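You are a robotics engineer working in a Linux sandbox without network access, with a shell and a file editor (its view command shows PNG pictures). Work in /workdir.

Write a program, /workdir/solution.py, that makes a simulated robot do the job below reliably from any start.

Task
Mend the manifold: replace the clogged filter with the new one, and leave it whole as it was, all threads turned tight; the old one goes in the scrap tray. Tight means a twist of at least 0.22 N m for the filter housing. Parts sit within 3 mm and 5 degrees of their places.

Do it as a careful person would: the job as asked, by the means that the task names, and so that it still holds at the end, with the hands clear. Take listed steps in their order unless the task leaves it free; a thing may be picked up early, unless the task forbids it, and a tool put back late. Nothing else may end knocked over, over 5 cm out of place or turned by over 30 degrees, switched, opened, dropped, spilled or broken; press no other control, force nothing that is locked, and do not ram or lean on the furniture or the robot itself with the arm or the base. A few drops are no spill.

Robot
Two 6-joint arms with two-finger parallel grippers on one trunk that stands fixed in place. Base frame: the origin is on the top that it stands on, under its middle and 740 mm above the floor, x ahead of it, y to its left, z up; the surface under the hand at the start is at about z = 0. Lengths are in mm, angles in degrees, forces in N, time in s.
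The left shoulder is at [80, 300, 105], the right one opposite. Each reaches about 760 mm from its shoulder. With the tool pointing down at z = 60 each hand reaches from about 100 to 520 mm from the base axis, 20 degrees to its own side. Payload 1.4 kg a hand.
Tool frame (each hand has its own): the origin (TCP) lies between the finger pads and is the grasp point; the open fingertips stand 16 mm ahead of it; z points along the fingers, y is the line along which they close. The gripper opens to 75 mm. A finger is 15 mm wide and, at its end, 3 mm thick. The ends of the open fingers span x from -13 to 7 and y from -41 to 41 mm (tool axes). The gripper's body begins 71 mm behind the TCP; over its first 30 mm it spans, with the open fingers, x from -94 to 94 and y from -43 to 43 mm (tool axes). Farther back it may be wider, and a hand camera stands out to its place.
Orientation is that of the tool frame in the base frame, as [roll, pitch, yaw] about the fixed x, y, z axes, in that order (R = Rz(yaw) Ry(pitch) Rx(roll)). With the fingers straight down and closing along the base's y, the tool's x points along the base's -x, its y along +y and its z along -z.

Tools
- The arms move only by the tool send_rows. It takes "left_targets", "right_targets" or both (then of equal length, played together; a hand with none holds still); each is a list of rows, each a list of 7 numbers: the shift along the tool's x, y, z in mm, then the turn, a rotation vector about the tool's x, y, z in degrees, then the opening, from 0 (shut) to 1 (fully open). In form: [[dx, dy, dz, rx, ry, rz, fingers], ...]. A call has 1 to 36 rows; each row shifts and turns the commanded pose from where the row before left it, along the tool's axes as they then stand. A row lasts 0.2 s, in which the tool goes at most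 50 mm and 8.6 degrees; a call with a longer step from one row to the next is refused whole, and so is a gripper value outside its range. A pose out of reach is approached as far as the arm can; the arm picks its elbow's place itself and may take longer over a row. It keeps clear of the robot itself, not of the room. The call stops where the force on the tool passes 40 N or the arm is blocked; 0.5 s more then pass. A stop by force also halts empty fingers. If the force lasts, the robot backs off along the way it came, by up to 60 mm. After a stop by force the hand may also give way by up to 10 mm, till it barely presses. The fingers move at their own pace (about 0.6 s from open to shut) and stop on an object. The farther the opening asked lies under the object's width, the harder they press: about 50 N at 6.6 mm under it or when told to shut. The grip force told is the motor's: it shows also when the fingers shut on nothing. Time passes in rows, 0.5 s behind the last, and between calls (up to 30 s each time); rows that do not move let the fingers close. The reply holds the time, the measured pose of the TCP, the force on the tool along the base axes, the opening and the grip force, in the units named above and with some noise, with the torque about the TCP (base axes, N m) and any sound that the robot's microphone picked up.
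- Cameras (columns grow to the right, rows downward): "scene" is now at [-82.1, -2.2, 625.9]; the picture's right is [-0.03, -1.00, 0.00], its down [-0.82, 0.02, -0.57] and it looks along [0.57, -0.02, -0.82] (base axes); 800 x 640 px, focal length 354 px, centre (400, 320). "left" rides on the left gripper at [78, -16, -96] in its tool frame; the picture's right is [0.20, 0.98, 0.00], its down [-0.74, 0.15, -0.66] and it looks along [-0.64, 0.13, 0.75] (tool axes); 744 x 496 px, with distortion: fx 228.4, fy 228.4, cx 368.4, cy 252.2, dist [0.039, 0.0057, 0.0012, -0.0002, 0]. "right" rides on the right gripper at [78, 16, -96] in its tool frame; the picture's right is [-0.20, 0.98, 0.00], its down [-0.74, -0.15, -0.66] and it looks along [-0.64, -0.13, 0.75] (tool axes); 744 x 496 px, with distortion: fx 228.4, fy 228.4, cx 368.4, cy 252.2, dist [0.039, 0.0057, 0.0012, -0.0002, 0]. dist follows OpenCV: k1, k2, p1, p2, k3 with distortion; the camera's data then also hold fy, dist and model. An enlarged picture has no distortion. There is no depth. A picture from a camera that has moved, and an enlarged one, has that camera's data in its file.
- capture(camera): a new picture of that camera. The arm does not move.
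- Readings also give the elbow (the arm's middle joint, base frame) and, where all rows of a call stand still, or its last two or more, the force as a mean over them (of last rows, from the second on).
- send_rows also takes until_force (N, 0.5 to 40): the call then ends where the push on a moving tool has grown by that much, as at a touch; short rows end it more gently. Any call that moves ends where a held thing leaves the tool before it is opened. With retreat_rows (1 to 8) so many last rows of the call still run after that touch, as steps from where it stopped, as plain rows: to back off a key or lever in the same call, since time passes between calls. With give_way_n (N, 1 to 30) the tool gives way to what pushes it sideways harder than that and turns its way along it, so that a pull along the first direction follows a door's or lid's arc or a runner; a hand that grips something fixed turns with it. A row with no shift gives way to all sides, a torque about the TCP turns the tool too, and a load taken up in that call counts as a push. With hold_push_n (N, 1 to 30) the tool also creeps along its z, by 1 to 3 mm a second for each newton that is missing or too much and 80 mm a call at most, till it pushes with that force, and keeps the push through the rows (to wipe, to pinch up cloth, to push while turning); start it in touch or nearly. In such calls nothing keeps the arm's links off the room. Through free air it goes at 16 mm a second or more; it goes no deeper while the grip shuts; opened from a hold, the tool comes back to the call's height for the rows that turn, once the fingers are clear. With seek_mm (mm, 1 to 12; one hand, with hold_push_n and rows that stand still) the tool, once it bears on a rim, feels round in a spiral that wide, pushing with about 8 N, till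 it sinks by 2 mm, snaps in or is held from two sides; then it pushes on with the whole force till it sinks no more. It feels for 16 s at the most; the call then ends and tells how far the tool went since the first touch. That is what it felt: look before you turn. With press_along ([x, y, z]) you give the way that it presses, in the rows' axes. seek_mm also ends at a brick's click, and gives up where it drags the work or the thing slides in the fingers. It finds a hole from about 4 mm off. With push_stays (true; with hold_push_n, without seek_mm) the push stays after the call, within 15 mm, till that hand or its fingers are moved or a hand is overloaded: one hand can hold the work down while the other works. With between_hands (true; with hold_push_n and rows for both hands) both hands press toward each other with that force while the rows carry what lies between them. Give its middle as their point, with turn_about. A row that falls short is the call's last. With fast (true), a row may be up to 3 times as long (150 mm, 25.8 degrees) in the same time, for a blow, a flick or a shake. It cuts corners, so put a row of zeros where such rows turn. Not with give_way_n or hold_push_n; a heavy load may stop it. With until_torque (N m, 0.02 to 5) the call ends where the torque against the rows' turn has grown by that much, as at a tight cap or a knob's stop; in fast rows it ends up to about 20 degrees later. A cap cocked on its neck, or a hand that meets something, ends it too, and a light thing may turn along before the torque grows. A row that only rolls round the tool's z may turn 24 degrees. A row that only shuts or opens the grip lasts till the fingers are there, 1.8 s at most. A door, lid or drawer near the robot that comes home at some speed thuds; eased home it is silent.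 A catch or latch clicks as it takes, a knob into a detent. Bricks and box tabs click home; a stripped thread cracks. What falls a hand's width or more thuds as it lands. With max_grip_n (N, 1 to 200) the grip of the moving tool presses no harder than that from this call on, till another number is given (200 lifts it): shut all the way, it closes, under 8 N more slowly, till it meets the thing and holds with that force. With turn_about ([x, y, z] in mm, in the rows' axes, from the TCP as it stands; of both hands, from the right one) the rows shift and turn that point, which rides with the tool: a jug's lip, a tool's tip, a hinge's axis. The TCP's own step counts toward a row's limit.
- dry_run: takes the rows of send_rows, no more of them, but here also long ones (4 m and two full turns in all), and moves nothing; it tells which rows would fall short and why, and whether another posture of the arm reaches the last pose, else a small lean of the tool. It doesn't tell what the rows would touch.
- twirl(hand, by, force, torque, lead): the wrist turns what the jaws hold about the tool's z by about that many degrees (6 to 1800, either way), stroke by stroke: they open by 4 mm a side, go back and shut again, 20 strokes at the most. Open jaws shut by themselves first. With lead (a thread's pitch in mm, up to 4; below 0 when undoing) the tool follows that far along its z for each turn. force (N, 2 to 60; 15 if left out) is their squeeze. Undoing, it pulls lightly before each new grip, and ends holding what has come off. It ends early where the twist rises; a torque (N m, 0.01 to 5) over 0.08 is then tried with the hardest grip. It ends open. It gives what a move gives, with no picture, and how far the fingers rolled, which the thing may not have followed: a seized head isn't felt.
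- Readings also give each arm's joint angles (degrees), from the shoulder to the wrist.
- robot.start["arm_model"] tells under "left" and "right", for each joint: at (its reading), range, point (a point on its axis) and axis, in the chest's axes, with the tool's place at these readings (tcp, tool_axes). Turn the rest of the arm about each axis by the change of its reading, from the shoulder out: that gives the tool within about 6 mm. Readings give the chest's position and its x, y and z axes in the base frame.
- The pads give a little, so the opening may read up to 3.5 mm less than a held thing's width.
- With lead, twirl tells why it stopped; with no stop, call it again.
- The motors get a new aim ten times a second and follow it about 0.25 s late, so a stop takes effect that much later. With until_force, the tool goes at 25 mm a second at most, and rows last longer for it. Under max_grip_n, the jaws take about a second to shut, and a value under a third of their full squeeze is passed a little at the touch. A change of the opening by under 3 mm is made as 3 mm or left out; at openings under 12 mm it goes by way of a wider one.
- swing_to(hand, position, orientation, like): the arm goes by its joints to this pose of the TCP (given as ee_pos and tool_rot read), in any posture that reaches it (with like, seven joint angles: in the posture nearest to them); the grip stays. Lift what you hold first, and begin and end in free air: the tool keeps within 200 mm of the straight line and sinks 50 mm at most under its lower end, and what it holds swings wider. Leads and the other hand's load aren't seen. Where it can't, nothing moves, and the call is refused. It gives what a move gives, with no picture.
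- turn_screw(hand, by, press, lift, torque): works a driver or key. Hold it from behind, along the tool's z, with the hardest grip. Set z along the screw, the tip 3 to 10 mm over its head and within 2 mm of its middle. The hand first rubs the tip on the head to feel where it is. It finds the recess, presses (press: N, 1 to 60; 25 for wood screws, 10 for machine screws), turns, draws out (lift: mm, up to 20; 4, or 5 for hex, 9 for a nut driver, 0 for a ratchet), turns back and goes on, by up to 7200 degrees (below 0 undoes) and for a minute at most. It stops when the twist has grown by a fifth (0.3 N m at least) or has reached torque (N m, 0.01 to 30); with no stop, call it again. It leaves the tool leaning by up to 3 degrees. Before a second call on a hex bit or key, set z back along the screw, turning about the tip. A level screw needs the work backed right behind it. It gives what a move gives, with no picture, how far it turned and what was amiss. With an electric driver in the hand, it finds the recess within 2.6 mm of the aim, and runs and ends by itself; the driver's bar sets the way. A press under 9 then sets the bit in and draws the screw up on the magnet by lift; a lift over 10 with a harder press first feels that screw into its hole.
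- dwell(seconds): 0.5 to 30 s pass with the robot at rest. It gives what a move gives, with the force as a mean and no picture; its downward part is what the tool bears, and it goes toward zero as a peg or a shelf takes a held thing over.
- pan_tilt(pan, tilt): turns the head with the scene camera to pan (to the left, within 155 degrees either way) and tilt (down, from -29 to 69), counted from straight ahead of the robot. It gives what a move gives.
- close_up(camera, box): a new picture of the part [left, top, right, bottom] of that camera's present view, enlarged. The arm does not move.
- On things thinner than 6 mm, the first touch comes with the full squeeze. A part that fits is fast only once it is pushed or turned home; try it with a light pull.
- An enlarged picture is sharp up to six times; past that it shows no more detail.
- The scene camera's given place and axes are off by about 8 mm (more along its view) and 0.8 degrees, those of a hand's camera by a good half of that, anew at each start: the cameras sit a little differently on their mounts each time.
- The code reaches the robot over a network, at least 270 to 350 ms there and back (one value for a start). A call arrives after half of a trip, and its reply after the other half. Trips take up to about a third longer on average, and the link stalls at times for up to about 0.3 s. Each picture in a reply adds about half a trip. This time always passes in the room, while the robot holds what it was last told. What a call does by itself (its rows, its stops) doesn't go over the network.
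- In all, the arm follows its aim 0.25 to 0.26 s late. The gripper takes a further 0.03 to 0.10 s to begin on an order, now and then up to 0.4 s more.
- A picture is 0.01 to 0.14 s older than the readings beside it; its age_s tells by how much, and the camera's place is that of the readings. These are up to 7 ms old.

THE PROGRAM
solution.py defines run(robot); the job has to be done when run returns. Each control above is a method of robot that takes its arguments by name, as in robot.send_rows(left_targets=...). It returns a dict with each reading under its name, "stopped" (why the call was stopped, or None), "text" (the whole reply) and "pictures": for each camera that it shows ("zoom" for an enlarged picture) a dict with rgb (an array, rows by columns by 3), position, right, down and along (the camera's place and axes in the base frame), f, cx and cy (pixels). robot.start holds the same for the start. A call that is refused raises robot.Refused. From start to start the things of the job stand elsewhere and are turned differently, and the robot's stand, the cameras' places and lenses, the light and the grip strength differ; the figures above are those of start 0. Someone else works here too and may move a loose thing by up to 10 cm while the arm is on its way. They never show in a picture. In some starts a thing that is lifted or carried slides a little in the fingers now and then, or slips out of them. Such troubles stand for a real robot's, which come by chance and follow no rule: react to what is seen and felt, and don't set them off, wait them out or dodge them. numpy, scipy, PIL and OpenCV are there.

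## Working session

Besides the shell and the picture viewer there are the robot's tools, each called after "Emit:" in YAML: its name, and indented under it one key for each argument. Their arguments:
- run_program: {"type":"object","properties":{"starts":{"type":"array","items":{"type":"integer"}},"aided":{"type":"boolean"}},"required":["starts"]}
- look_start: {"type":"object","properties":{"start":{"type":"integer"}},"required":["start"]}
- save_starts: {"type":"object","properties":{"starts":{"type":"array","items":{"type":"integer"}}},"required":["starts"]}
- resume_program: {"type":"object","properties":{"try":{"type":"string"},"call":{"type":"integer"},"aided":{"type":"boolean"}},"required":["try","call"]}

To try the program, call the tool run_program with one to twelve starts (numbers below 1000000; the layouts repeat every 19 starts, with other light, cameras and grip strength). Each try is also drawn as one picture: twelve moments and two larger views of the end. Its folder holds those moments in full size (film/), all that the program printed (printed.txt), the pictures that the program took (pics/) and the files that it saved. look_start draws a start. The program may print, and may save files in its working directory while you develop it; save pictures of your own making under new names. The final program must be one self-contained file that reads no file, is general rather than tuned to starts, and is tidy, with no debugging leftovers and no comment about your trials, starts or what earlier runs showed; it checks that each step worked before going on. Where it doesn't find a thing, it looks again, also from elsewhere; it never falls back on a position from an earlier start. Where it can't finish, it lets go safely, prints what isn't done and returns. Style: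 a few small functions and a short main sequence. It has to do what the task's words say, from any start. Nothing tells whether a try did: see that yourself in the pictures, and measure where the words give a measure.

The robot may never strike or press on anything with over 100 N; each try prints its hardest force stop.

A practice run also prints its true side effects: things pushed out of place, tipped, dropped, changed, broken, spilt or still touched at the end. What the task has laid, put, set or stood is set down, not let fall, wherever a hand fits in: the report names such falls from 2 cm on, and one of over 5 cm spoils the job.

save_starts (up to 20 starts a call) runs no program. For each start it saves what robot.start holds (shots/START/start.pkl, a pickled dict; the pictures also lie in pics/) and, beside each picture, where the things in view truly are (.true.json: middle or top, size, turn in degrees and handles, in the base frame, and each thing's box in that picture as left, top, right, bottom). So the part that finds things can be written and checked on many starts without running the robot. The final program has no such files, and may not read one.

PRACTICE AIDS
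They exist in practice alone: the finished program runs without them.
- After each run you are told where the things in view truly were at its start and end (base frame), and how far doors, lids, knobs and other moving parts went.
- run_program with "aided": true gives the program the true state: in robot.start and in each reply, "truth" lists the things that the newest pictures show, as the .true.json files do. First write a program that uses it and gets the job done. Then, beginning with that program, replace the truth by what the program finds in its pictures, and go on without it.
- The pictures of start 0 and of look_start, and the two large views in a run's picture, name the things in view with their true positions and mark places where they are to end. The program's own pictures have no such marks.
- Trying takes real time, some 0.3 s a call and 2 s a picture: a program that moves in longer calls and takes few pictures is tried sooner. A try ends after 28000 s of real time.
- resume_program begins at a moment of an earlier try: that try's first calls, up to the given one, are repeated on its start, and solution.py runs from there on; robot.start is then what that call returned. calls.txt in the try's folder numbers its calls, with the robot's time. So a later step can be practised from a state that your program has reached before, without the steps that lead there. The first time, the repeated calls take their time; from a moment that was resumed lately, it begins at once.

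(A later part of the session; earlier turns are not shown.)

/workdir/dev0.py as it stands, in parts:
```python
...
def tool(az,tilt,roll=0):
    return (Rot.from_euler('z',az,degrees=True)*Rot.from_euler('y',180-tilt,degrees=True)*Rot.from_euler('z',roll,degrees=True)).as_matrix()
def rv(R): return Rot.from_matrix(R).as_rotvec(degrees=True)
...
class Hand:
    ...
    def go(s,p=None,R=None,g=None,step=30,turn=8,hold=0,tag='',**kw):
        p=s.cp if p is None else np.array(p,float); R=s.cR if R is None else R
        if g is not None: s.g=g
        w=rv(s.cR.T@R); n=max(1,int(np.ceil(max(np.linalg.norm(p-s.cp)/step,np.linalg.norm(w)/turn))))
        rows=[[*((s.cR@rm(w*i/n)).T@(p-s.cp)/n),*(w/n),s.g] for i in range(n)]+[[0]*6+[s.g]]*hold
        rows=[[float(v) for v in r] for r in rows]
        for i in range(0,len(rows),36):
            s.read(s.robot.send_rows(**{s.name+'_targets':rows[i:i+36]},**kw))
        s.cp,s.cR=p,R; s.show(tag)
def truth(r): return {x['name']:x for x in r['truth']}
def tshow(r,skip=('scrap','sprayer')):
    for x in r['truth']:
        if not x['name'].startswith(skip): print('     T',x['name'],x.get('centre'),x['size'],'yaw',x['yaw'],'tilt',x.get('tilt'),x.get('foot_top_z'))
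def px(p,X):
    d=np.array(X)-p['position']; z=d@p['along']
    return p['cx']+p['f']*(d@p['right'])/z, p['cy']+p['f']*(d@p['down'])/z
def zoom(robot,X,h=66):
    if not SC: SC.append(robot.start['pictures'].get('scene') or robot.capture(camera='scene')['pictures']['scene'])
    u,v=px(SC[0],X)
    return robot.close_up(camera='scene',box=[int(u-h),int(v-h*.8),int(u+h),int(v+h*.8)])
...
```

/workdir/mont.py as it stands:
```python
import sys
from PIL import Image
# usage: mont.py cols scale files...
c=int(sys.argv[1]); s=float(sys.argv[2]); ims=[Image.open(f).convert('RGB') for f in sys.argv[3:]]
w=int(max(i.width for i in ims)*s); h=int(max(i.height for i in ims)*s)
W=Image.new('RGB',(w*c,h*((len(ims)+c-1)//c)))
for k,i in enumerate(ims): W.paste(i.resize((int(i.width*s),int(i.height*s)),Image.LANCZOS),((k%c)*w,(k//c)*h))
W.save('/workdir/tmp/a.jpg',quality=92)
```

View /workdir/tmp/a.jpg

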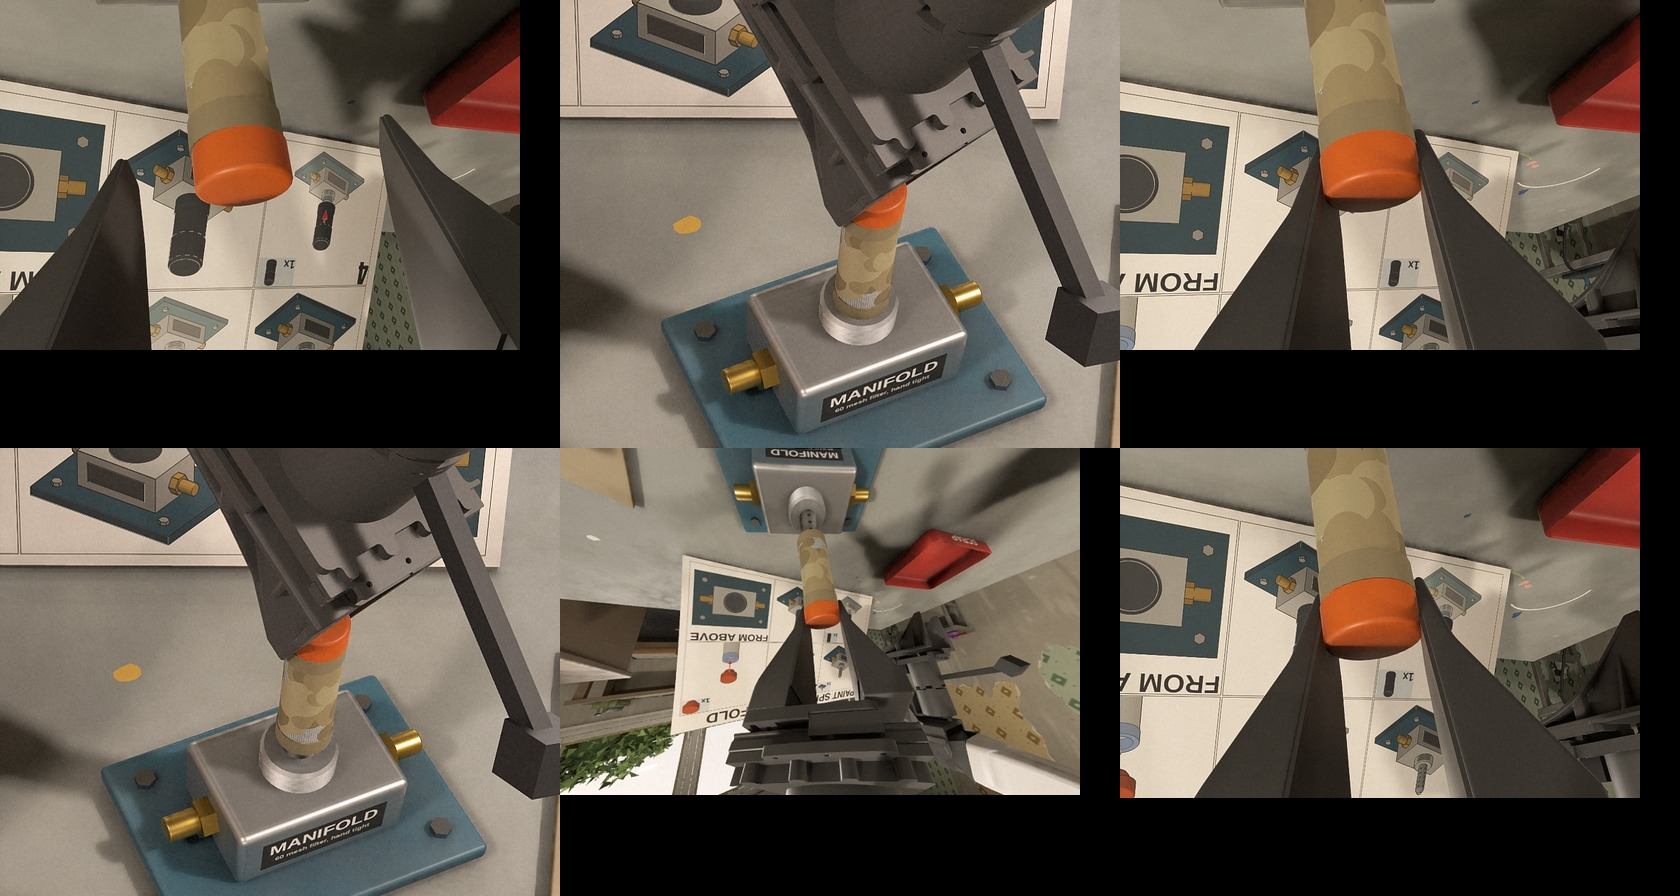

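```bash
cd /workdir && cat > e2.py <<'E'
def run(robot):
    h=Hand(robot,'right'); l=Hand(robot,'left')
    m=np.array([326,-43,0.])
    az=h.az(m); h.cp=m+[3,4,185]; h.cR=tool(az,30)
    h.go(m+[4,5,165],tag='pre',step=5)
    P=np.array([235,60,150.])
    l.go([330,200,160],tool(-20,45),tag='l')
    l.go(m+[-30,30,130],tool(-45,50),tag='l') if 0 else None
    l.go([255,30,110],tool(-45,50),tag='l')
    h.go(m+[0,1,156],tag='at',step=5)
    h.go(g=0,tag='grip',max_grip_n=20)
    tshow(robot.close_up(camera='right',box=[290,150,470,330]))
    p=robot.capture(camera='left')['pictures']['left']; u,v=px(p,m+[0,0,150])
    robot.close_up(camera='left',box=[int(u-62),int(v-41),int(u+62),int(v+41)])
    h.go(h.cp+[0,0,12],tag='lift',step=3); tshow(zoom(robot,m+[0,0,110]))
    h.go(h.cp+[0,0,20],tag='lift',step=3); tshow(robot.capture(camera='right'))
    robot.close_up(camera='right',box=[290,150,470,330])
E
cat dev0.py e2.py > solution.py
```

```text
(no output)
```

Emit:
resume_program:
  try: "006_start13"
  call: 127
  aided: true

```text
start 13: the program ran to its end; ended at 237 s after 14 calls; force stops 0; side effects: spray clogged is still touched; spray plug is still touched; picture: runs/008_start13/film.png
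truly, at the start (base frame, mm): sprayer manifold middle [327.0, -41.0, 61.0], turned -66.0 degrees; new filter middle [362.0, -258.0, 44.0], turned -49.0 degrees; filter housing middle [327.0, -41.0, 104.0], turned -66.0 degrees; scrap tray inside top [340.0, 256.0, 4.0], turned -79.0 degrees; scrap tray middle [340.0, 256.0, 15.0], turned -79.0 degrees; sprayer parts board middle [325.0, -274.0, 12.0], turned -101.0 degrees; sprayer leaflet middle [590.0, 45.0, 133.0], turned -88.0 degrees
truly, at the end (base frame, mm): sprayer manifold middle [326.0, -43.0, 61.0], turned -65.0 degrees; new filter middle [362.0, -258.0, 44.0], turned -49.0 degrees; filter stopper middle [324.0, -44.0, 172.0], turned -77.0 degrees; filter housing middle [192.0, -137.0, 52.0], turned -116.0 degrees; clogged filter middle [325.0, -44.0, 135.0], turned -66.0 degrees; scrap tray middle [340.0, 256.0, 15.0], turned -79.0 degrees; sprayer parts board middle [325.0, -274.0, 12.0], turned -101.0 degrees; sprayer leaflet middle [590.0, 45.0, 133.0], turned -88.0 degrees
pre t=218.9 p=[330.1 -35.6 165.7] dp=[0.1 2.4 0.7] dR=[-0.5 -0.1  0.1] F=[2.1 0.6 1. ] M=[-0.02, 0.03, 0.01] w=74.9 ff=0.0 stop=None []
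l t=221.2 p=[329.5 200.6 160.6] dp=[-0.5  0.6  0.6] dR=[-0.   0.8 -0.2] F=[ 1.5 -0.1  1.2] M=[0.02, 0.05, -0.05] w=74.9 ff=0.0 stop=None []
l t=223.5 p=[256.3  31.4 114.3] dp=[1.3 1.4 4.3] dR=[-0.4  0.2 -0.2] F=[2.  1.1 1.8] M=[0.02, 0.04, -0.07] w=74.9 ff=0.1 stop=None []
at t=224.9 p=[326.4 -39.1 153.3] dp=[ 0.4  2.9 -2.7] dR=[-0.9  0.3  0.1] F=[2.3 1.  1.7] M=[-0.02, 0.05, -0.01] w=74.9 ff=0.0 stop=None []
grip t=229.4 p=[326.2 -39.4 153.2] dp=[ 0.2  2.6 -2.8] dR=[-0.5  0.2 -0.1] F=[2.  0.  0.9] M=[0.01, -0.02, 0.03] w=25.4 ff=16.3 stop=None []
     T new filter [362.0, -258.0, 44.0] [27.0, 27.0, 70.0] yaw -49.0 tilt 0 [9.0, 79.0]
     T filter stopper [325.0, -43.0, 138.0] [27.0, 27.0, 21.0] yaw -77.0 tilt 2 [127.0, 149.0]
     T filter housing [192.0, -137.0, 52.0] [50.0, 48.0, 104.0] yaw -116.0 tilt 0 [0.0, 104.0]
     T clogged filter [326.0, -43.0, 101.0] [27.0, 27.0, 70.0] yaw -67.0 tilt 1 [66.0, 137.0]
lift t=232.5 p=[326.  -40.3 163.5] dp=[ 0.   1.7 -4.5] dR=[-0.5  0.2 -0.1] F=[-1.2 -1.7 -2.2] M=[0.02, 0.01, 0.02] w=25.4 ff=16.5 stop=None []
     T new filter [362.0, -258.0, 44.0] [27.0, 27.0, 70.0] yaw -49.0 tilt 0 [9.0, 79.0]
     T filter stopper [325.0, -43.0, 148.0] [27.0, 27.0, 21.0] yaw -77.0 tilt 2 [137.0, 159.0]
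     T filter housing [192.0, -137.0, 52.0] [50.0, 48.0, 104.0] yaw -116.0 tilt 0 [0.0, 104.0]
     T clogged filter [325.0, -44.0, 112.0] [27.0, 27.0, 70.0] yaw -66.0 tilt 1 [76.0, 147.0]
lift t=235.7 p=[325.  -40.1 186.9] dp=[-1.   1.9 -1.1] dR=[-0.3 -0.2 -0. ] F=[-1.2 -2.7 -2.2] M=[0.02, -0.02, -0.01] w=25.4 ff=16.1 stop=None []
     T new filter [362.0, -258.0, 44.0] [27.0, 27.0, 70.0] yaw -49.0 tilt 0 [9.0, 79.0]
     T filter stopper [324.0, -44.0, 172.0] [27.0, 27.0, 21.0] yaw -77.0 tilt 2 [161.0, 183.0]
     T filter housing [192.0, -137.0, 52.0] [50.0, 48.0, 104.0] yaw -116.0 tilt 0 [0.0, 104.0]
     T clogged filter [325.0, -44.0, 135.0] [27.0, 27.0, 70.0] yaw -66.0 tilt 1 [100.0, 171.0]
```

```bash
cd /workdir && cp -r runs/008_start13/pics data/008 && python3 mont.py 3 0.7 $(ls data/008/*.png | grep -v scene | tail -6)
```

```text
(no output)
```

View /workdir/tmp/a.jpg

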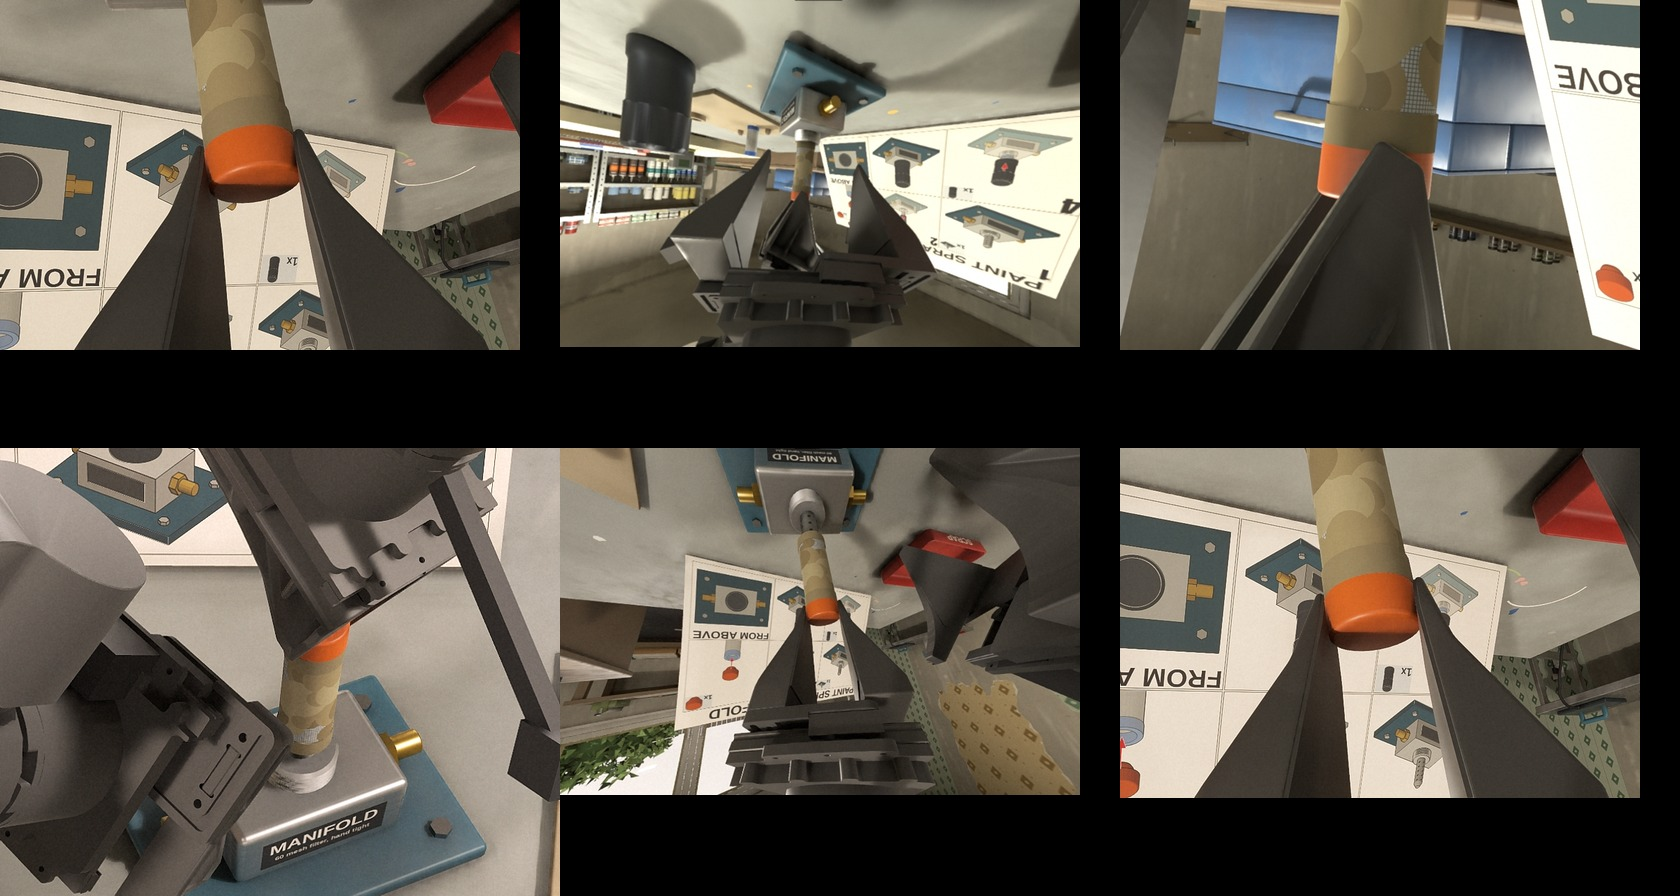

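```bash
cd /workdir && sed -i 's/h.go(m+\[0,1,156\]/h.go(m+[0,1,160]/' e2.py && sed -i 's/^def tshow(r,skip=.*/def tshow(r,skip=("scrap","sprayer","new","filter housing")):/' dev0.py && cat dev0.py e2.py > solution.py
```

```text
(no output)
```

Emit:
resume_program:
  try: "006_start13"
  call: 127
  aided: true

```text
start 13: the program ran to its end; ended at 237 s after 14 calls; force stops 0; side effects: spray plug is still touched; picture: runs/009_start13/film.png
truly, at the start (base frame, mm): sprayer manifold middle [327.0, -41.0, 61.0], turned -66.0 degrees; new filter middle [362.0, -258.0, 44.0], turned -49.0 degrees; filter housing middle [327.0, -41.0, 104.0], turned -66.0 degrees; scrap tray inside top [340.0, 256.0, 4.0], turned -79.0 degrees; scrap tray middle [340.0, 256.0, 15.0], turned -79.0 degrees; sprayer parts board middle [325.0, -274.0, 12.0], turned -101.0 degrees; sprayer leaflet middle [590.0, 45.0, 133.0], turned -88.0 degrees
truly, at the end (base frame, mm): sprayer manifold middle [326.0, -43.0, 61.0], turned -65.0 degrees; new filter middle [362.0, -258.0, 44.0], turned -49.0 degrees; filter stopper middle [324.0, -43.0, 170.0], turned -80.0 degrees; filter housing middle [192.0, -137.0, 52.0], turned -116.0 degrees; clogged filter middle [326.0, -43.0, 101.0], turned -68.0 degrees; scrap tray middle [340.0, 256.0, 15.0], turned -79.0 degrees; sprayer parts board middle [325.0, -274.0, 12.0], turned -101.0 degrees; sprayer leaflet middle [590.0, 45.0, 133.0], turned -88.0 degrees
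pre t=218.9 p=[330.1 -35.6 165.8] dp=[0.1 2.4 0.8] dR=[-0.5 -0.1  0.1] F=[2.1 0.6 1.1] M=[-0.02, 0.03, 0.01] w=74.9 ff=0.0 stop=None []
l t=221.1 p=[330.  200.5 162.6] dp=[0.  0.5 2.6] dR=[ 0.   0.6 -0.1] F=[0.8 0.  0.9] M=[0.0, 0.04, -0.06] w=74.9 ff=0.0 stop=None []
l t=223.6 p=[255.8  31.7 113.1] dp=[0.8 1.7 3.1] dR=[-0.3  0.1 -0.1] F=[0.6 1.7 0. ] M=[-0.05, 0.0, 0.0] w=74.9 ff=0.1 stop=None []
at t=224.8 p=[326.6 -39.1 157.5] dp=[ 0.6  2.9 -2.5] dR=[-0.9  0.3  0. ] F=[1.9 2.8 0.7] M=[-0.01, 0.02, -0.03] w=74.9 ff=0.0 stop=None []
grip t=229.2 p=[327.3 -39.3 157.9] dp=[ 1.3  2.7 -2.1] dR=[-0.6 -0.  -0.1] F=[1.3 1.4 0.9] M=[-0.03, 0.03, -0.02] w=25.1 ff=16.7 stop=None []
     T filter stopper [326.0, -42.0, 138.0] [27.0, 27.0, 21.0] yaw -80.0 tilt 1 [127.0, 149.0]
     T clogged filter [326.0, -42.0, 101.0] [27.0, 27.0, 70.0] yaw -68.0 tilt 0 [66.0, 136.0]
lift t=232.3 p=[325.8 -40.8 164.3] dp=[-0.2  1.2 -7.7] dR=[-0.9  0.3 -0.1] F=[ 0.1 -0.1 -0.7] M=[0.0, -0.03, 0.03] w=25.1 ff=16.9 stop=None []
     T filter stopper [324.0, -43.0, 144.0] [27.0, 27.0, 21.0] yaw -80.0 tilt 1 [134.0, 155.0]
     T clogged filter [326.0, -43.0, 101.0] [27.0, 27.0, 70.0] yaw -68.0 tilt 1 [66.0, 136.0]
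lift t=235.5 p=[325.  -40.2 189.6] dp=[-1.   1.8 -2.4] dR=[-0.3 -0.3  0.1] F=[-1.3 -0.8 -1.7] M=[0.01, -0.08, 0.03] w=25.1 ff=16.4 stop=None []
     T filter stopper [324.0, -43.0, 170.0] [27.0, 27.0, 21.0] yaw -80.0 tilt 1 [159.0, 180.0]
     T clogged filter [326.0, -43.0, 101.0] [27.0, 27.0, 70.0] yaw -68.0 tilt 0 [66.0, 136.0]
```

```bash
cd /workdir && cp -r runs/009_start13/pics data/009 && python3 mont.py 3 0.5 $(ls data/009/*.png | grep -v scene | tail -6)
```

```text
(no output)
```

View /workdir/tmp/a.jpg

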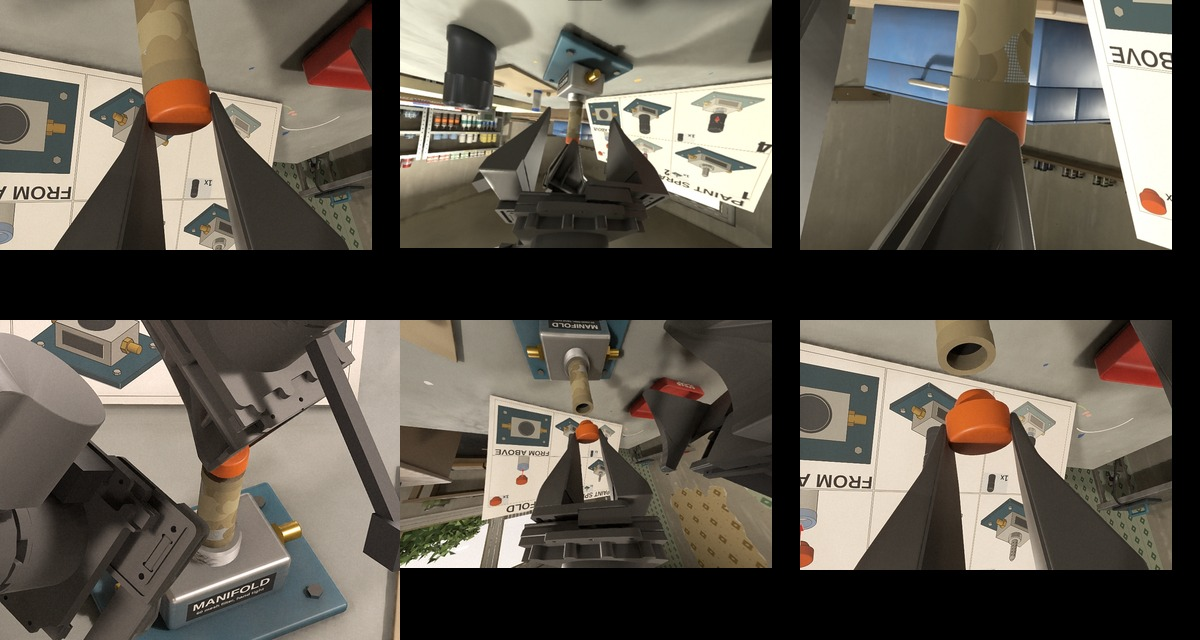

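```bash
cd /workdir
tail -4 runs/009_start13/calls.txt
cat > e2.py <<'E'
ALL=('scrap','sprayer')
def seek(h,name,target,n=2,tag='servo'):
    for i in range(n):
        r=h.robot.capture(camera=h.name); t=truth(r)[name]
        d=np.array(target)-t['centre']; print('   off',d,'tilt',t['tilt'])
        h.go(h.cp+d,tag=tag,step=8)
def cz(h,box=[290,110,470,290]): return h.robot.close_up(camera=h.name,box=box)
def run(robot):
    h=Hand(robot,'right'); l=Hand(robot,'left')
    m=np.array([326,-43,0.])
    az=h.az(m); h.cp=m+[0,1,192]; h.cR=tool(az,30); l.cp=np.array([255,30,110.]); l.cR=tool(-45,50)
    P=np.array([200,-330,0.]);P=np.array([455,-150,0.])
    h.go(P+[0,0,192],tool(h.az(P),30),tag='over')
    h.go(P+[0,0,50],tag='over'); cz(h)
    h.go(P+[0,0,22],tag='down',step=4); tshow(cz(h))
    h.go(g=0.7,tag='open'); h.go(P+[0,0,60],tag='up'); tshow(cz(h)); h.go(P+[0,0,200],tag='up')
    h.go([330,-300,200],tool(0,30),g=1)
    l.go([255,30,200],tool(l.az(m),30),tag='l')
    l.go(m+[0,0,175],tag='l'); robot.capture(camera='left'); cz(l)
    l.go(m+[0,0,128],tag='l',step=8); l.go(g=0,max_grip_n=20); tshow(cz(l))
    l.go(m+[0,0,200],tag='lift',step=5); tshow(robot.capture(camera='left')); cz(l,[280,60,460,240])
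    P=np.array([340,256,0.])
    l.go(P+[0,0,200],tool(l.az(P),30),tag='over'); zoom(robot,m+[0,0,70],50); robot.capture(camera='left')
    l.go(P+[0,0,90],tag='over'); l.go(P+[0,0,58],tag='down',step=4); tshow(cz(l))
    l.go(g=1); l.go(P+[0,0,200]); tshow(robot.capture(camera='left'))
    P=np.array([362,-258,0.])
    h.go(P+[0,0,130],tool(h.az(P),30),tag='pre'); robot.capture(camera='right'); cz(h,[290,70,470,250])
    h.go(P+[3,5,70],tag='at',step=10); cz(h); h.go(g=0,max_grip_n=20); tshow(cz(h),ALL)
    h.go(P+[3,5,200],tag='lift'); h.go(m+[3,5,200],tool(az,30),tag='over')
    seek(h,'new filter',m+[0,0,121+35+5]); cz(h,[280,60,460,240]); cz(h,[310,80,434,163]); zoom(robot,m+[0,0,110])
    h.go(h.cp-[0,0,25],step=3,tag='in'); tshow(cz(h),ALL)
    h.go(h.cp-[0,0,40],step=5,tag='in'); tshow(cz(h),ALL)
    h.go(g=0.7); h.go(m+[3,5,180]); tshow(cz(h),ALL)
E
cat dev0.py e2.py > solution.py
```

```text
138 233.1 s close_up
139 235.5 s send_rows
140 235.8 s capture
141 236.4 s close_up
```

Emit:
resume_program:
  try: "009_start13"
  call: 139
  aided: true

```text
start 13: the program ran to its end; ended at 307 s after 53 calls; force stops 0; side effects: none; picture: runs/010_start13/film.png
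truly, at the start (base frame, mm): sprayer manifold middle [327.0, -41.0, 61.0], turned -66.0 degrees; new filter middle [362.0, -258.0, 44.0], turned -49.0 degrees; filter housing middle [327.0, -41.0, 104.0], turned -66.0 degrees; scrap tray inside top [340.0, 256.0, 4.0], turned -79.0 degrees; scrap tray middle [340.0, 256.0, 15.0], turned -79.0 degrees; sprayer parts board middle [325.0, -274.0, 12.0], turned -101.0 degrees; sprayer leaflet middle [590.0, 45.0, 133.0], turned -88.0 degrees
truly, at the end (base frame, mm): sprayer manifold middle [326.0, -43.0, 61.0], turned -65.0 degrees; new filter middle [326.0, -42.0, 101.0], turned -12.0 degrees; filter stopper middle [457.0, -148.0, 11.0], turned -104.0 degrees; filter housing middle [192.0, -137.0, 52.0], turned -116.0 degrees; clogged filter middle [340.0, 258.0, 39.0], turned -25.0 degrees; scrap tray inside top [340.0, 256.0, 4.0], turned -79.0 degrees; scrap tray middle [340.0, 256.0, 15.0], turned -79.0 degrees; sprayer leaflet middle [590.0, 45.0, 133.0], turned -88.0 degrees; sprayer parts board middle [325.0, -274.0, 12.0], turned -101.0 degrees
 tilt 0 [0.0, 21.0]
     T filter housing [192.0, -137.0, 52.0] [50.0, 48.0, 104.0] yaw -116.0 tilt 0 [0.0, 104.0]
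     T clogged filter [340.0, 258.0, 39.0] [27.0, 27.0, 70.0] yaw -25.0 tilt 0 [4.0, 74.0]
lift t=290.2 p=[ 365.3 -253.1  197.9] dp=[ 0.3 -0.1 -2.1] dR=[-0.4 -0.2 -0.3] F=[-1.6  0.  -1.6] M=[0.01, -0.04, -0.03] w=25.7 ff=17.1 stop=None []
over t=292.7 p=[329.5 -38.5 199.1] dp=[ 0.5 -0.5 -0.9] dR=[-0.4 -0.1 -0.8] F=[-0.4 -0.8 -0.8] M=[-0.02, -0.04, -0.02] w=25.7 ff=16.7 stop=None []
   off [ 2.  3. -7.] tilt 1
servo t=294.2 p=[332.4 -35.5 197.8] dp=[ 1.4 -0.5  4.8] dR=[ 0.  -0.5 -0.7] F=[0.3 0.1 1. ] M=[-0.01, 0.01, -0.01] w=25.7 ff=17.3 stop=None []
   off [-2.  0. -6.] tilt 0
servo t=295.8 p=[330.9 -35.1 189.8] dp=[ 1.9 -0.1  2.8] dR=[-0.5 -0.2 -0.7] F=[2.  0.9 0.7] M=[-0.01, 0.02, -0.02] w=25.7 ff=17.0 stop=None []
in t=299.9 p=[331.4 -34.3 158.6] dp=[ 2.4  0.7 -3.4] dR=[-0.9  0.3 -0.5] F=[2.9 1.7 1.2] M=[-0.01, 0.02, 0.01] w=25.7 ff=16.7 stop=None []
     T new filter [326.0, -42.0, 127.0] [27.0, 27.0, 70.0] yaw -12.0 tilt 2 [92.0, 163.0]
     T filter stopper [457.0, -148.0, 11.0] [27.0, 27.0, 21.0] yaw -104.0 tilt 0 [0.0, 21.0]
     T filter housing [192.0, -137.0, 52.0] [50.0, 48.0, 104.0] yaw -116.0 tilt 0 [0.0, 104.0]
     T clogged filter [340.0, 258.0, 39.0] [27.0, 27.0, 70.0] yaw -25.0 tilt 0 [4.0, 74.0]
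in t=302.9 p=[331.1 -34.6 131.7] dp=[2.1 0.4 9.7] dR=[ 0.  -0.8 -0.5] F=[0.6 0.5 5.9] M=[-0.16, 0.07, -0.04] w=25.7 ff=16.9 stop=None []
     T new filter [327.0, -42.0, 101.0] [27.0, 27.0, 70.0] yaw -12.0 tilt 0 [66.0, 136.0]
     T filter stopper [457.0, -148.0, 11.0] [27.0, 27.0, 21.0] yaw -104.0 tilt 0 [0.0, 21.0]
     T filter housing [192.0, -137.0, 52.0] [50.0, 48.0, 104.0] yaw -116.0 tilt 0 [0.0, 104.0]
     T clogged filter [340.0, 258.0, 39.0] [27.0, 27.0, 70.0] yaw -25.0 tilt 0 [4.0, 74.0]
 t=304.6 p=[331.9 -34.6 128.6] dp=[2.9 0.4 6.6] dR=[-0.2 -0.5 -0.5] F=[0.2 0.5 1.5] M=[-0.06, -0.01, -0.01] w=52.8 ff=0.1 stop=None []
 t=305.9 p=[330.6 -37.5 178.7] dp=[ 1.6  0.5 -1.3] dR=[-0.5 -0.2 -0.5] F=[-1.4 -2.  -1.6] M=[0.04, -0.04, -0.05] w=52.8 ff=0.1 stop=None []
     T new filter [326.0, -42.0, 101.0] [27.0, 27.0, 70.0] yaw -12.0 tilt 0 [66.0, 136.0]
     T filter stopper [457.0, -148.0, 11.0] [27.0, 27.0, 21.0] yaw -104.0 tilt 0 [0.0, 21.0]
     T filter housing [192.0, -137.0, 52.0] [50.0, 48.0, 104.0] yaw -116.0 tilt 0 [0.0, 104.0]
     T clogged filter [340.0, 258.0, 39.0] [27.0, 27.0, 70.0] yaw -25.0 tilt 0 [4.0, 74.0]
```

```bash
cd /workdir && cp -r runs/010_start13/pics data/010; ls data/010/*.png | xargs -n1 basename | tr '\n' ' '; tail -2 runs/010_start13/calls.txt; grep -v "^     T" runs/010_start13/printed.txt | sed 's/ M=.* w=/ w=/; s/ stop=None \[\]//' | sed -n '2,4p;10,11p'
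cat > e3.py <<'E'
ALL=('scrap','sprayer')
HO=('scrap','sprayer','new','clog','filter stop')
def seek(h,name,target,n=2,tag='servo'):
    for i in range(n):
        r=h.robot.capture(camera=h.name); t=truth(r)[name]
        d=np.array(target)-t['centre']; print('   off',d,'tilt',t['tilt'])
        h.go(h.cp+d,tag=tag,step=8)
def cz(h,box=[290,110,470,290]): return h.robot.close_up(camera=h.name,box=box)
def run(robot):
    h=Hand(robot,'right')
    m=np.array([326,-43,0.])
    az=h.az(m); h.cp=m+[3,5,180]; h.cR=tool(az,30)
    P=np.array([455,-150,0.])
    h.go(P+[0,0,192],tool(h.az(P),30),tag='over')
    h.go(P+[0,0,50],tag='over')
    h.go(P+[0,0,26],tag='down',step=4); h.go(g=0,max_grip_n=20,tag='grip'); cz(h)
    h.go(P+[0,0,180]); h.go(m+[0,1,180],tool(az,30))
    seek(h,'filter stopper',m+[0,0,152]); cz(h)
    h.go(h.cp-[0,0,22],step=3,tag='in'); tshow(cz(h))
    h.go(g=0.7); h.go(m+[3,5,200],g=1); tshow(cz(h))
    P=np.array([200,-130,0])
    h.go(P+[0,0,200],tool(h.az(P),20),tag='over')
    h.go(P+[0,0,130],tag='over'); robot.capture(camera='right')
    h.go(P+[0,0,88],tag='at',step=10); h.go(g=0,max_grip_n=25,tag='grip')
    h.go(P+[0,0,245]); h.go(m+[3,5,245],tool(az,20))
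    seek(h,'filter housing',m+[0,0,205]); robot.capture(camera='right')
    h.go(h.cp-[0,0,70],step=6,tag='in'); seek(h,'filter housing',m+[0,0,130],n=1); cz(h,[260,40,500,300])
    h.go(h.cp-[0,0,28],step=3,tag='in'); tshow(cz(h,[260,40,500,300]),HO); zoom(robot,m+[0,0,70],50)
    c=h.cp.copy()
    for k in range(16):
        h.go(R=tool(az-55,20),tag='turn'); tshow(h.last,HO[:1]+HO[2:]+('sprayer l','sprayer p'))
        h.go(g=1); h.go(c+[0,0,3],R=tool(az+55,20)); h.go(g=0,max_grip_n=25); h.go(c-[0,0,3])
E
sed -i "s/s.cp,s.cR=p,R; s.show(tag)/s.cp,s.cR=p,R\n        if tag: s.show(tag)/" dev0.py; cat dev0.py e3.py > solution.py
```

```text
176_zoom.png 179_zoom.png 182_zoom.png 187_left.png 188_zoom.png 192_zoom.png 194_left.png 195_zoom.png 197_scene.png 198_zoom.png 199_left.png 202_zoom.png 205_left.png 207_right.png 208_zoom.png 210_zoom.png 213_zoom.png 216_right.png 218_right.png 220_zoom.png 221_zoom.png 222_zoom.png 225_zoom.png 227_zoom.png 230_zoom.png 191 305.9 s send_rows
192 306.3 s close_up
over t=239.5 p=[ 457.9 -146.7   55.7] dp=[2.9 3.3 5.7] dR=[-0.2 -0.6  0.1] F=[0.2 1.6 1.5] w=25.1 ff=16.7
down t=242.2 p=[ 456.4 -147.7   29.4] dp=[1.4 2.3 7.4] dR=[-0.3 -0.5 -0. ] F=[ 0.5 -0.5  1.7] w=25.1 ff=17.4
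open t=244.1 p=[ 456.8 -147.7   29. ] dp=[1.8 2.3 7. ] dR=[-0.1 -0.6  0. ] F=[0.5 1.  0.9] w=52.1 ff=0.1
l t=256.1 p=[325.1 -43.6 127.4] dp=[-0.9 -0.6 -0.6] dR=[ 0.4 -0.2  0.4] F=[ 0.9 -2.4  2.4] w=74.9 ff=0.0
 t=260.6 p=[324.6 -43.5 125.7] dp=[-1.4 -0.5 -2.3] dR=[ 0.4 -0.   0.1] F=[-0.7  0.2  0.9] w=25.4 ff=16.7
```

Emit:
resume_program:
  try: "010_start13"
  call: 191
  aided: true

```text
start 13: the program ran to its end; ended at 552 s after 117 calls; force stops 0; side effects: none; picture: runs/011_start13/film.png
truly, at the start (base frame, mm): sprayer manifold middle [327.0, -41.0, 61.0], turned -66.0 degrees; new filter middle [362.0, -258.0, 44.0], turned -49.0 degrees; filter housing middle [327.0, -41.0, 104.0], turned -66.0 degrees; scrap tray inside top [340.0, 256.0, 4.0], turned -79.0 degrees; scrap tray middle [340.0, 256.0, 15.0], turned -79.0 degrees; sprayer parts board middle [325.0, -274.0, 12.0], turned -101.0 degrees; sprayer leaflet middle [590.0, 45.0, 133.0], turned -88.0 degrees
truly, at the end (base frame, mm): sprayer manifold middle [326.0, -43.0, 61.0], turned -65.0 degrees; new filter middle [326.0, -43.0, 101.0], turned -11.0 degrees; filter stopper middle [326.0, -42.0, 138.0], turned -77.0 degrees; filter housing middle [326.0, -43.0, 104.0], turned -124.0 degrees; clogged filter middle [340.0, 258.0, 39.0], turned -25.0 degrees; scrap tray inside top [340.0, 256.0, 4.0], turned -79.0 degrees; scrap tray middle [340.0, 256.0, 15.0], turned -79.0 degrees; sprayer parts board middle [325.0, -274.0, 12.0], turned -101.0 degrees; sprayer leaflet middle [590.0, 45.0, 133.0], turned -88.0 degrees
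, -43.0, 106.0] [50.0, 48.0, 104.0] yaw -66.0 tilt 0 [54.0, 158.0]
turn t=479.5 p=[325.5 -39.1 147.6] dp=[-31.5  -6.1  -5.4] dR=[0.5 0.8 1.2] F=[-1.6 -0.7  1.2] M=[0.0, 0.07, 0.1] w=48.8 ff=21.3 stop=None []
     T sprayer manifold [326.0, -43.0, 61.0] [160.0, 120.0, 121.0] yaw -65.0 tilt 0 [0.0, 121.0]
     T filter housing [326.0, -43.0, 106.0] [50.0, 48.0, 104.0] yaw -172.0 tilt 0 [54.0, 158.0]
turn t=491.6 p=[324.6 -39.  147.4] dp=[-32.4  -6.   -5.6] dR=[0.7 0.9 1.4] F=[-2.3  0.8  2. ] M=[-0.13, 0.05, 0.01] w=49.5 ff=21.0 stop=None []
     T sprayer manifold [326.0, -43.0, 61.0] [160.0, 120.0, 121.0] yaw -65.0 tilt 0 [0.0, 121.0]
     T filter housing [326.0, -43.0, 105.0] [50.0, 48.0, 104.0] yaw 81.0 tilt 0 [53.0, 157.0]
turn t=503.7 p=[324.5 -39.1 148.1] dp=[-32.5  -6.1  -4.9] dR=[1.  0.6 1.4] F=[-2.2 -2.   0.7] M=[-0.06, 0.02, 0.05] w=49.5 ff=21.8 stop=None []
     T sprayer manifold [326.0, -43.0, 61.0] [160.0, 120.0, 121.0] yaw -65.0 tilt 0 [0.0, 121.0]
     T filter housing [326.0, -43.0, 105.0] [50.0, 48.0, 104.0] yaw -28.0 tilt 0 [53.0, 157.0]
turn t=515.8 p=[326.6 -39.6 147.3] dp=[-30.4  -6.6  -5.7] dR=[ 0.4 -0.2  3.1] F=[-2.4 -2.6  0.4] M=[-0.25, -0.04, 0.27] w=49.5 ff=22.2 stop=None []
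     T sprayer manifold [326.0, -43.0, 61.0] [160.0, 120.0, 121.0] yaw -65.0 tilt 0 [0.0, 121.0]
     T filter housing [326.0, -43.0, 104.0] [50.0, 48.0, 104.0] yaw -123.0 tilt 0 [52.0, 156.0]
turn t=528.5 p=[360.4 -36.7 151.9] dp=[ 3.4 -3.7 -1.1] dR=[ 0.6 -7.7 15.9] F=[-0.6  0.3 -0.7] M=[0.02, -0.05, -0.02] w=9.6 ff=0.0 stop=stopped in row 12 (right hand): the held thing left the tool; the commanded pose is now the measured one ['stopped in row 12 (right hand): the held thing left the tool; the commanded pose is now the measured one']
     T sprayer manifold [326.0, -43.0, 61.0] [160.0, 120.0, 121.0] yaw -65.0 tilt 0 [0.0, 121.0]
     T filter housing [326.0, -43.0, 104.0] [50.0, 48.0, 104.0] yaw -123.0 tilt 0 [52.0, 156.0]
turn t=541.6 p=[292.1 -61.6 154.1] dp=[-64.9 -28.6   1.1] dR=[ 0.4  7.6 43.9] F=[-0.2  0.3  0.4] M=[-0.01, 0.05, 0.03] w=12.5 ff=0.1 stop=stopped in row 11 (right hand): the held thing left the tool; the commanded pose is now the measured one ['stopped in row 11 (right hand): the held thing left the tool; the commanded pose is now the measured one']
     T sprayer manifold [326.0, -43.0, 61.0] [160.0, 120.0, 121.0] yaw -65.0 tilt 0 [0.0, 121.0]
     T filter housing [326.0, -43.0, 104.0] [50.0, 48.0, 104.0] yaw -124.0 tilt 0 [52.0, 156.0]
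```

```bash
cd /workdir && cp -r runs/011_start13/pics data/011; sed 's/ stop=None \[\]//; s/\[[0-9]*\.0, [0-9]*\.0, [0-9]*\.0\] yaw/yaw/; s/ dR=.* F=/ F=/' runs/011_start13/printed.txt | head -46
```

```text
over t=308.0 p=[ 452.5 -145.4  191.9] dp=[-2.5  4.6 -0.1] F=[-2.6 -0.8 -0.8] M=[-0.05, -0.06, -0.01] w=52.8 ff=0.1
over t=309.8 p=[ 459.5 -147.9   54.9] dp=[4.5 2.1 4.9] F=[0.5 0.  1.5] M=[-0.03, 0.1, 0.0] w=52.8 ff=0.1
down t=311.9 p=[ 458.1 -148.1   31.8] dp=[3.1 1.9 5.8] F=[-0.1 -0.2  1.4] M=[-0.07, 0.01, 0.0] w=52.8 ff=0.0
grip t=314.8 p=[ 457.7 -148.4   29.1] dp=[2.7 1.6 3.1] F=[-1.1 -0.1  1.5] M=[-0.02, 0.0, -0.01] w=25.1 ff=17.2
   off [ 1.  2. -6.] tilt 1
servo t=321.1 p=[327.4 -39.8 176.6] dp=[0.4 0.2 2.6] F=[-0.1  1.2  1.4] M=[-0.03, 0.0, 0.04] w=25.1 ff=17.5
   off [ 0.  1. -5.] tilt 1
servo t=322.6 p=[326.8 -39.2 170.8] dp=[-0.2 -0.2  1.8] F=[2.3 1.7 1.7] M=[0.0, 0.04, 0.02] w=25.1 ff=17.3
in t=325.6 p=[328.5 -38.4 157. ] dp=[ 1.5  0.6 10. ] F=[0.2 0.5 7.6] M=[-0.16, 0.08, -0.04] w=25.1 ff=17.1
     T filter stopper [327.0, -42.0, 138.0] yaw -80.0 tilt 0 [127.0, 148.0]
     T clogged filter [340.0, 258.0, 39.0] yaw -25.0 tilt 0 [4.0, 74.0]
     T filter stopper [326.0, -42.0, 138.0] yaw -77.0 tilt 0 [127.0, 148.0]
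     T clogged filter [340.0, 258.0, 39.0] yaw -25.0 tilt 0 [4.0, 74.0]
over t=331.0 p=[ 202.  -124.7  201.6] dp=[2.  5.3 1.6] F=[1.  1.3 1.5] M=[-0.01, 0.0, -0.02] w=74.9 ff=0.0
over t=332.5 p=[ 200.5 -125.5  131.9] dp=[0.5 4.5 1.9] F=[2.9 0.9 1.3] M=[0.0, 0.03, -0.01] w=74.9 ff=0.1
at t=334.8 p=[ 200.  -127.4   89.5] dp=[0.  2.6 1.5] F=[-0.2  1.5  1.9] M=[-0.03, 0.03, -0.02] w=74.9 ff=0.0
grip t=337.2 p=[ 199.9 -127.    88.4] dp=[-0.1  3.   0.4] F=[1.1 1.2 2.6] M=[-0.08, 0.0, 0.01] w=48.8 ff=22.4
   off [12.  1.  3.] tilt 0
servo t=342.9 p=[323.8 -35.9 238.5] dp=[-17.2   1.1  -9.5] F=[-1.6 -2.5 -3.9] M=[0.02, -0.05, -0.02] w=48.8 ff=22.2 stop=None ['right hand out of reach, approached as far as the arm can: row 1 (row 1: joint 4 at its end (1 is at the shoulder); short by 8.0 mm and 0.0 degrees)']
   off [12.  1.  3.] tilt 0
servo t=344.6 p=[330.4 -35.8 238.7] dp=[-22.6   0.2 -12.3] F=[-2.3 -1.6 -4.8] M=[0.04, -0.05, 0.03] w=48.8 ff=23.1 stop=None ['right hand out of reach, approached as far as the arm can: row 2 (row 2: joint 4 at its end (1 is at the shoulder); short by 8.0 mm and 0.0 degrees)']
in t=348.3 p=[332.  -37.1 163.3] dp=[-21.   -1.1 -17.7] F=[ 1.1  1.  -1.3] M=[-0.01, 0.01, 0.02] w=48.8 ff=22.1
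   off [4. 3. 3.] tilt 1
servo t=349.9 p=[334.7 -35.6 170. ] dp=[-22.3  -2.6 -14. ] F=[-3.3 -1.8 -3.7] M=[0.03, -0.03, -0.05] w=48.8 ff=22.9
in t=353.3 p=[335.5 -34.4 146.8] dp=[-21.5  -1.4  -9.2] F=[0.9 1.6 2.7] M=[-0.13, 0.02, -0.01] w=48.8 ff=22.2
     T filter housing [326.0, -43.0, 110.0] yaw -122.0 tilt 0 [58.0, 162.0]
turn t=357.3 p=[333.1 -40.1 145.9] dp=[-23.9  -7.1 -10.1] F=[ 0.2 -2.6 -1.1] M=[0.3, -0.06, 0.11] w=48.5 ff=21.7
     T sprayer manifold [326.0, -43.0, 61.0] yaw -65.0 tilt 0 [0.0, 121.0]
     T filter housing [326.0, -43.0, 110.0] yaw -176.0 tilt 0 [58.0, 162.0]
turn t=369.1 p=[327.3 -38.8 148.8] dp=[-29.7  -5.8  -4.2] F=[-3.9 -3.6 -0.5] M=[0.12, -0.07, 0.11] w=49.5 ff=21.5
     T sprayer manifold [326.0, -43.0, 61.0] yaw -65.0 tilt 0 [0.0, 121.0]
     T filter housing [326.0, -43.0, 110.0] yaw 76.0 tilt 0 [58.0, 162.0]
turn t=381.1 p=[326.6 -38.6 149.5] dp=[-30.4  -5.6  -3.5] F=[-4.1 -3.4  0.5] M=[0.08, 0.01, 0.11] w=49.2 ff=20.5
     T sprayer manifold [326.0, -43.0, 61.0] yaw -65.0 tilt 0 [0.0, 121.0]
     T filter housing [326.0, -43.0, 109.0] yaw -34.0 tilt 0 [57.0, 161.0]
turn t=393.1 p=[326.6 -39.  149.8] dp=[-30.4  -6.   -3.2] F=[-3.9 -2.4  3.1] M=[-0.14, 0.14, 0.06] w=48.2 ff=21.5
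     T sprayer manifold [326.0, -43.0, 61.0] yaw -65.0 tilt 0 [0.0, 121.0]
     T filter housing [326.0, -43.0, 109.0] yaw -142.0 tilt 0 [57.0, 161.0]
turn t=405.2 p=[327.9 -39.7 149. ] dp=[-29.1  -6.7  -4. ] F=[-2.2 -2.6  2.4] M=[-0.32, 0.1, 0.05] w=48.5 ff=20.9
     T sprayer manifold [326.0, -43.0, 61.0] yaw -65.0 tilt 0 [0.0, 121.0]
     T filter housing [326.0, -43.0, 108.0] yaw 112.0 tilt 0 [56.0, 160.0]
turn t=417.8 p=[326.3 -39.1 148.3] dp=[-30.7  -6.1  -4.7] F=[-2.8 -1.7 -0.3] M=[-0.05, 0.09, 0.03] w=49.2 ff=21.7
     T sprayer manifold [326.0, -43.0, 61.0] yaw -65.0 tilt 0 [0.0, 121.0]
     T filter housing [326.0, -43.0, 108.0] yaw 5.0 tilt 0 [56.0, 160.0]
turn t=430.4 p=[325.4 -39.1 149. ] dp=[-31.6  -6.1  -4. ] F=[-2.4 -1.8  1.1] M=[-0.19, 0.12, -0.02] w=49.5 ff=22.4
     T sprayer manifold [326.0, -43.0, 61.0] yaw -65.0 tilt 0 [0.0, 121.0]
```

```bash
cd /workdir
grep -n -E " (50[0-9]|51[0-9])\.[0-9] s" runs/011_start13/calls.txt
```

```text
288:288 500.0 s send_rows
289:289 503.7 s send_rows
290:290 504.9 s send_rows
291:291 508.6 s send_rows
292:292 511.1 s send_rows
293:293 512.1 s send_rows
294:294 515.8 s send_rows
295:295 517.0 s send_rows
```

```bash
cd /workdir && cat > e3.py <<'E'
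def run(robot):
    h=Hand(robot,'right')
    m=np.array([326,-43,0.])
    az=h.az(m)
    h.go(m+[4,5,132],tool(az+55,20),step=5,tag='at')
    h.go(g=0,max_grip_n=200,tag='grip')
    h.go(R=tool(az-22,20),tag='turn')
    for k in range(22):
        h.go(R=tool(az-22-3*(k+1),20),hold=2)
        t=truth(h.last)
        print(k,'dR',rv(h.R@h.cR.T),'M',[float(x) for x in h.M],'dp',h.p-h.cp,'w',h.w,'housing',t['filter housing']['yaw'],t['filter housing']['foot_top_z'],'manifold',t['sprayer manifold']['yaw'],t['sprayer manifold']['centre'],h.last['stopped'],[l for l in h.last['text'].split('\n') if 'sound' in l or 'crack' in l])
        if h.last['stopped']: break
    h.go(g=1); h.go(h.cp+[0,0,60])
E
cat dev0.py e3.py > solution.py
```

```text
(no output)
```

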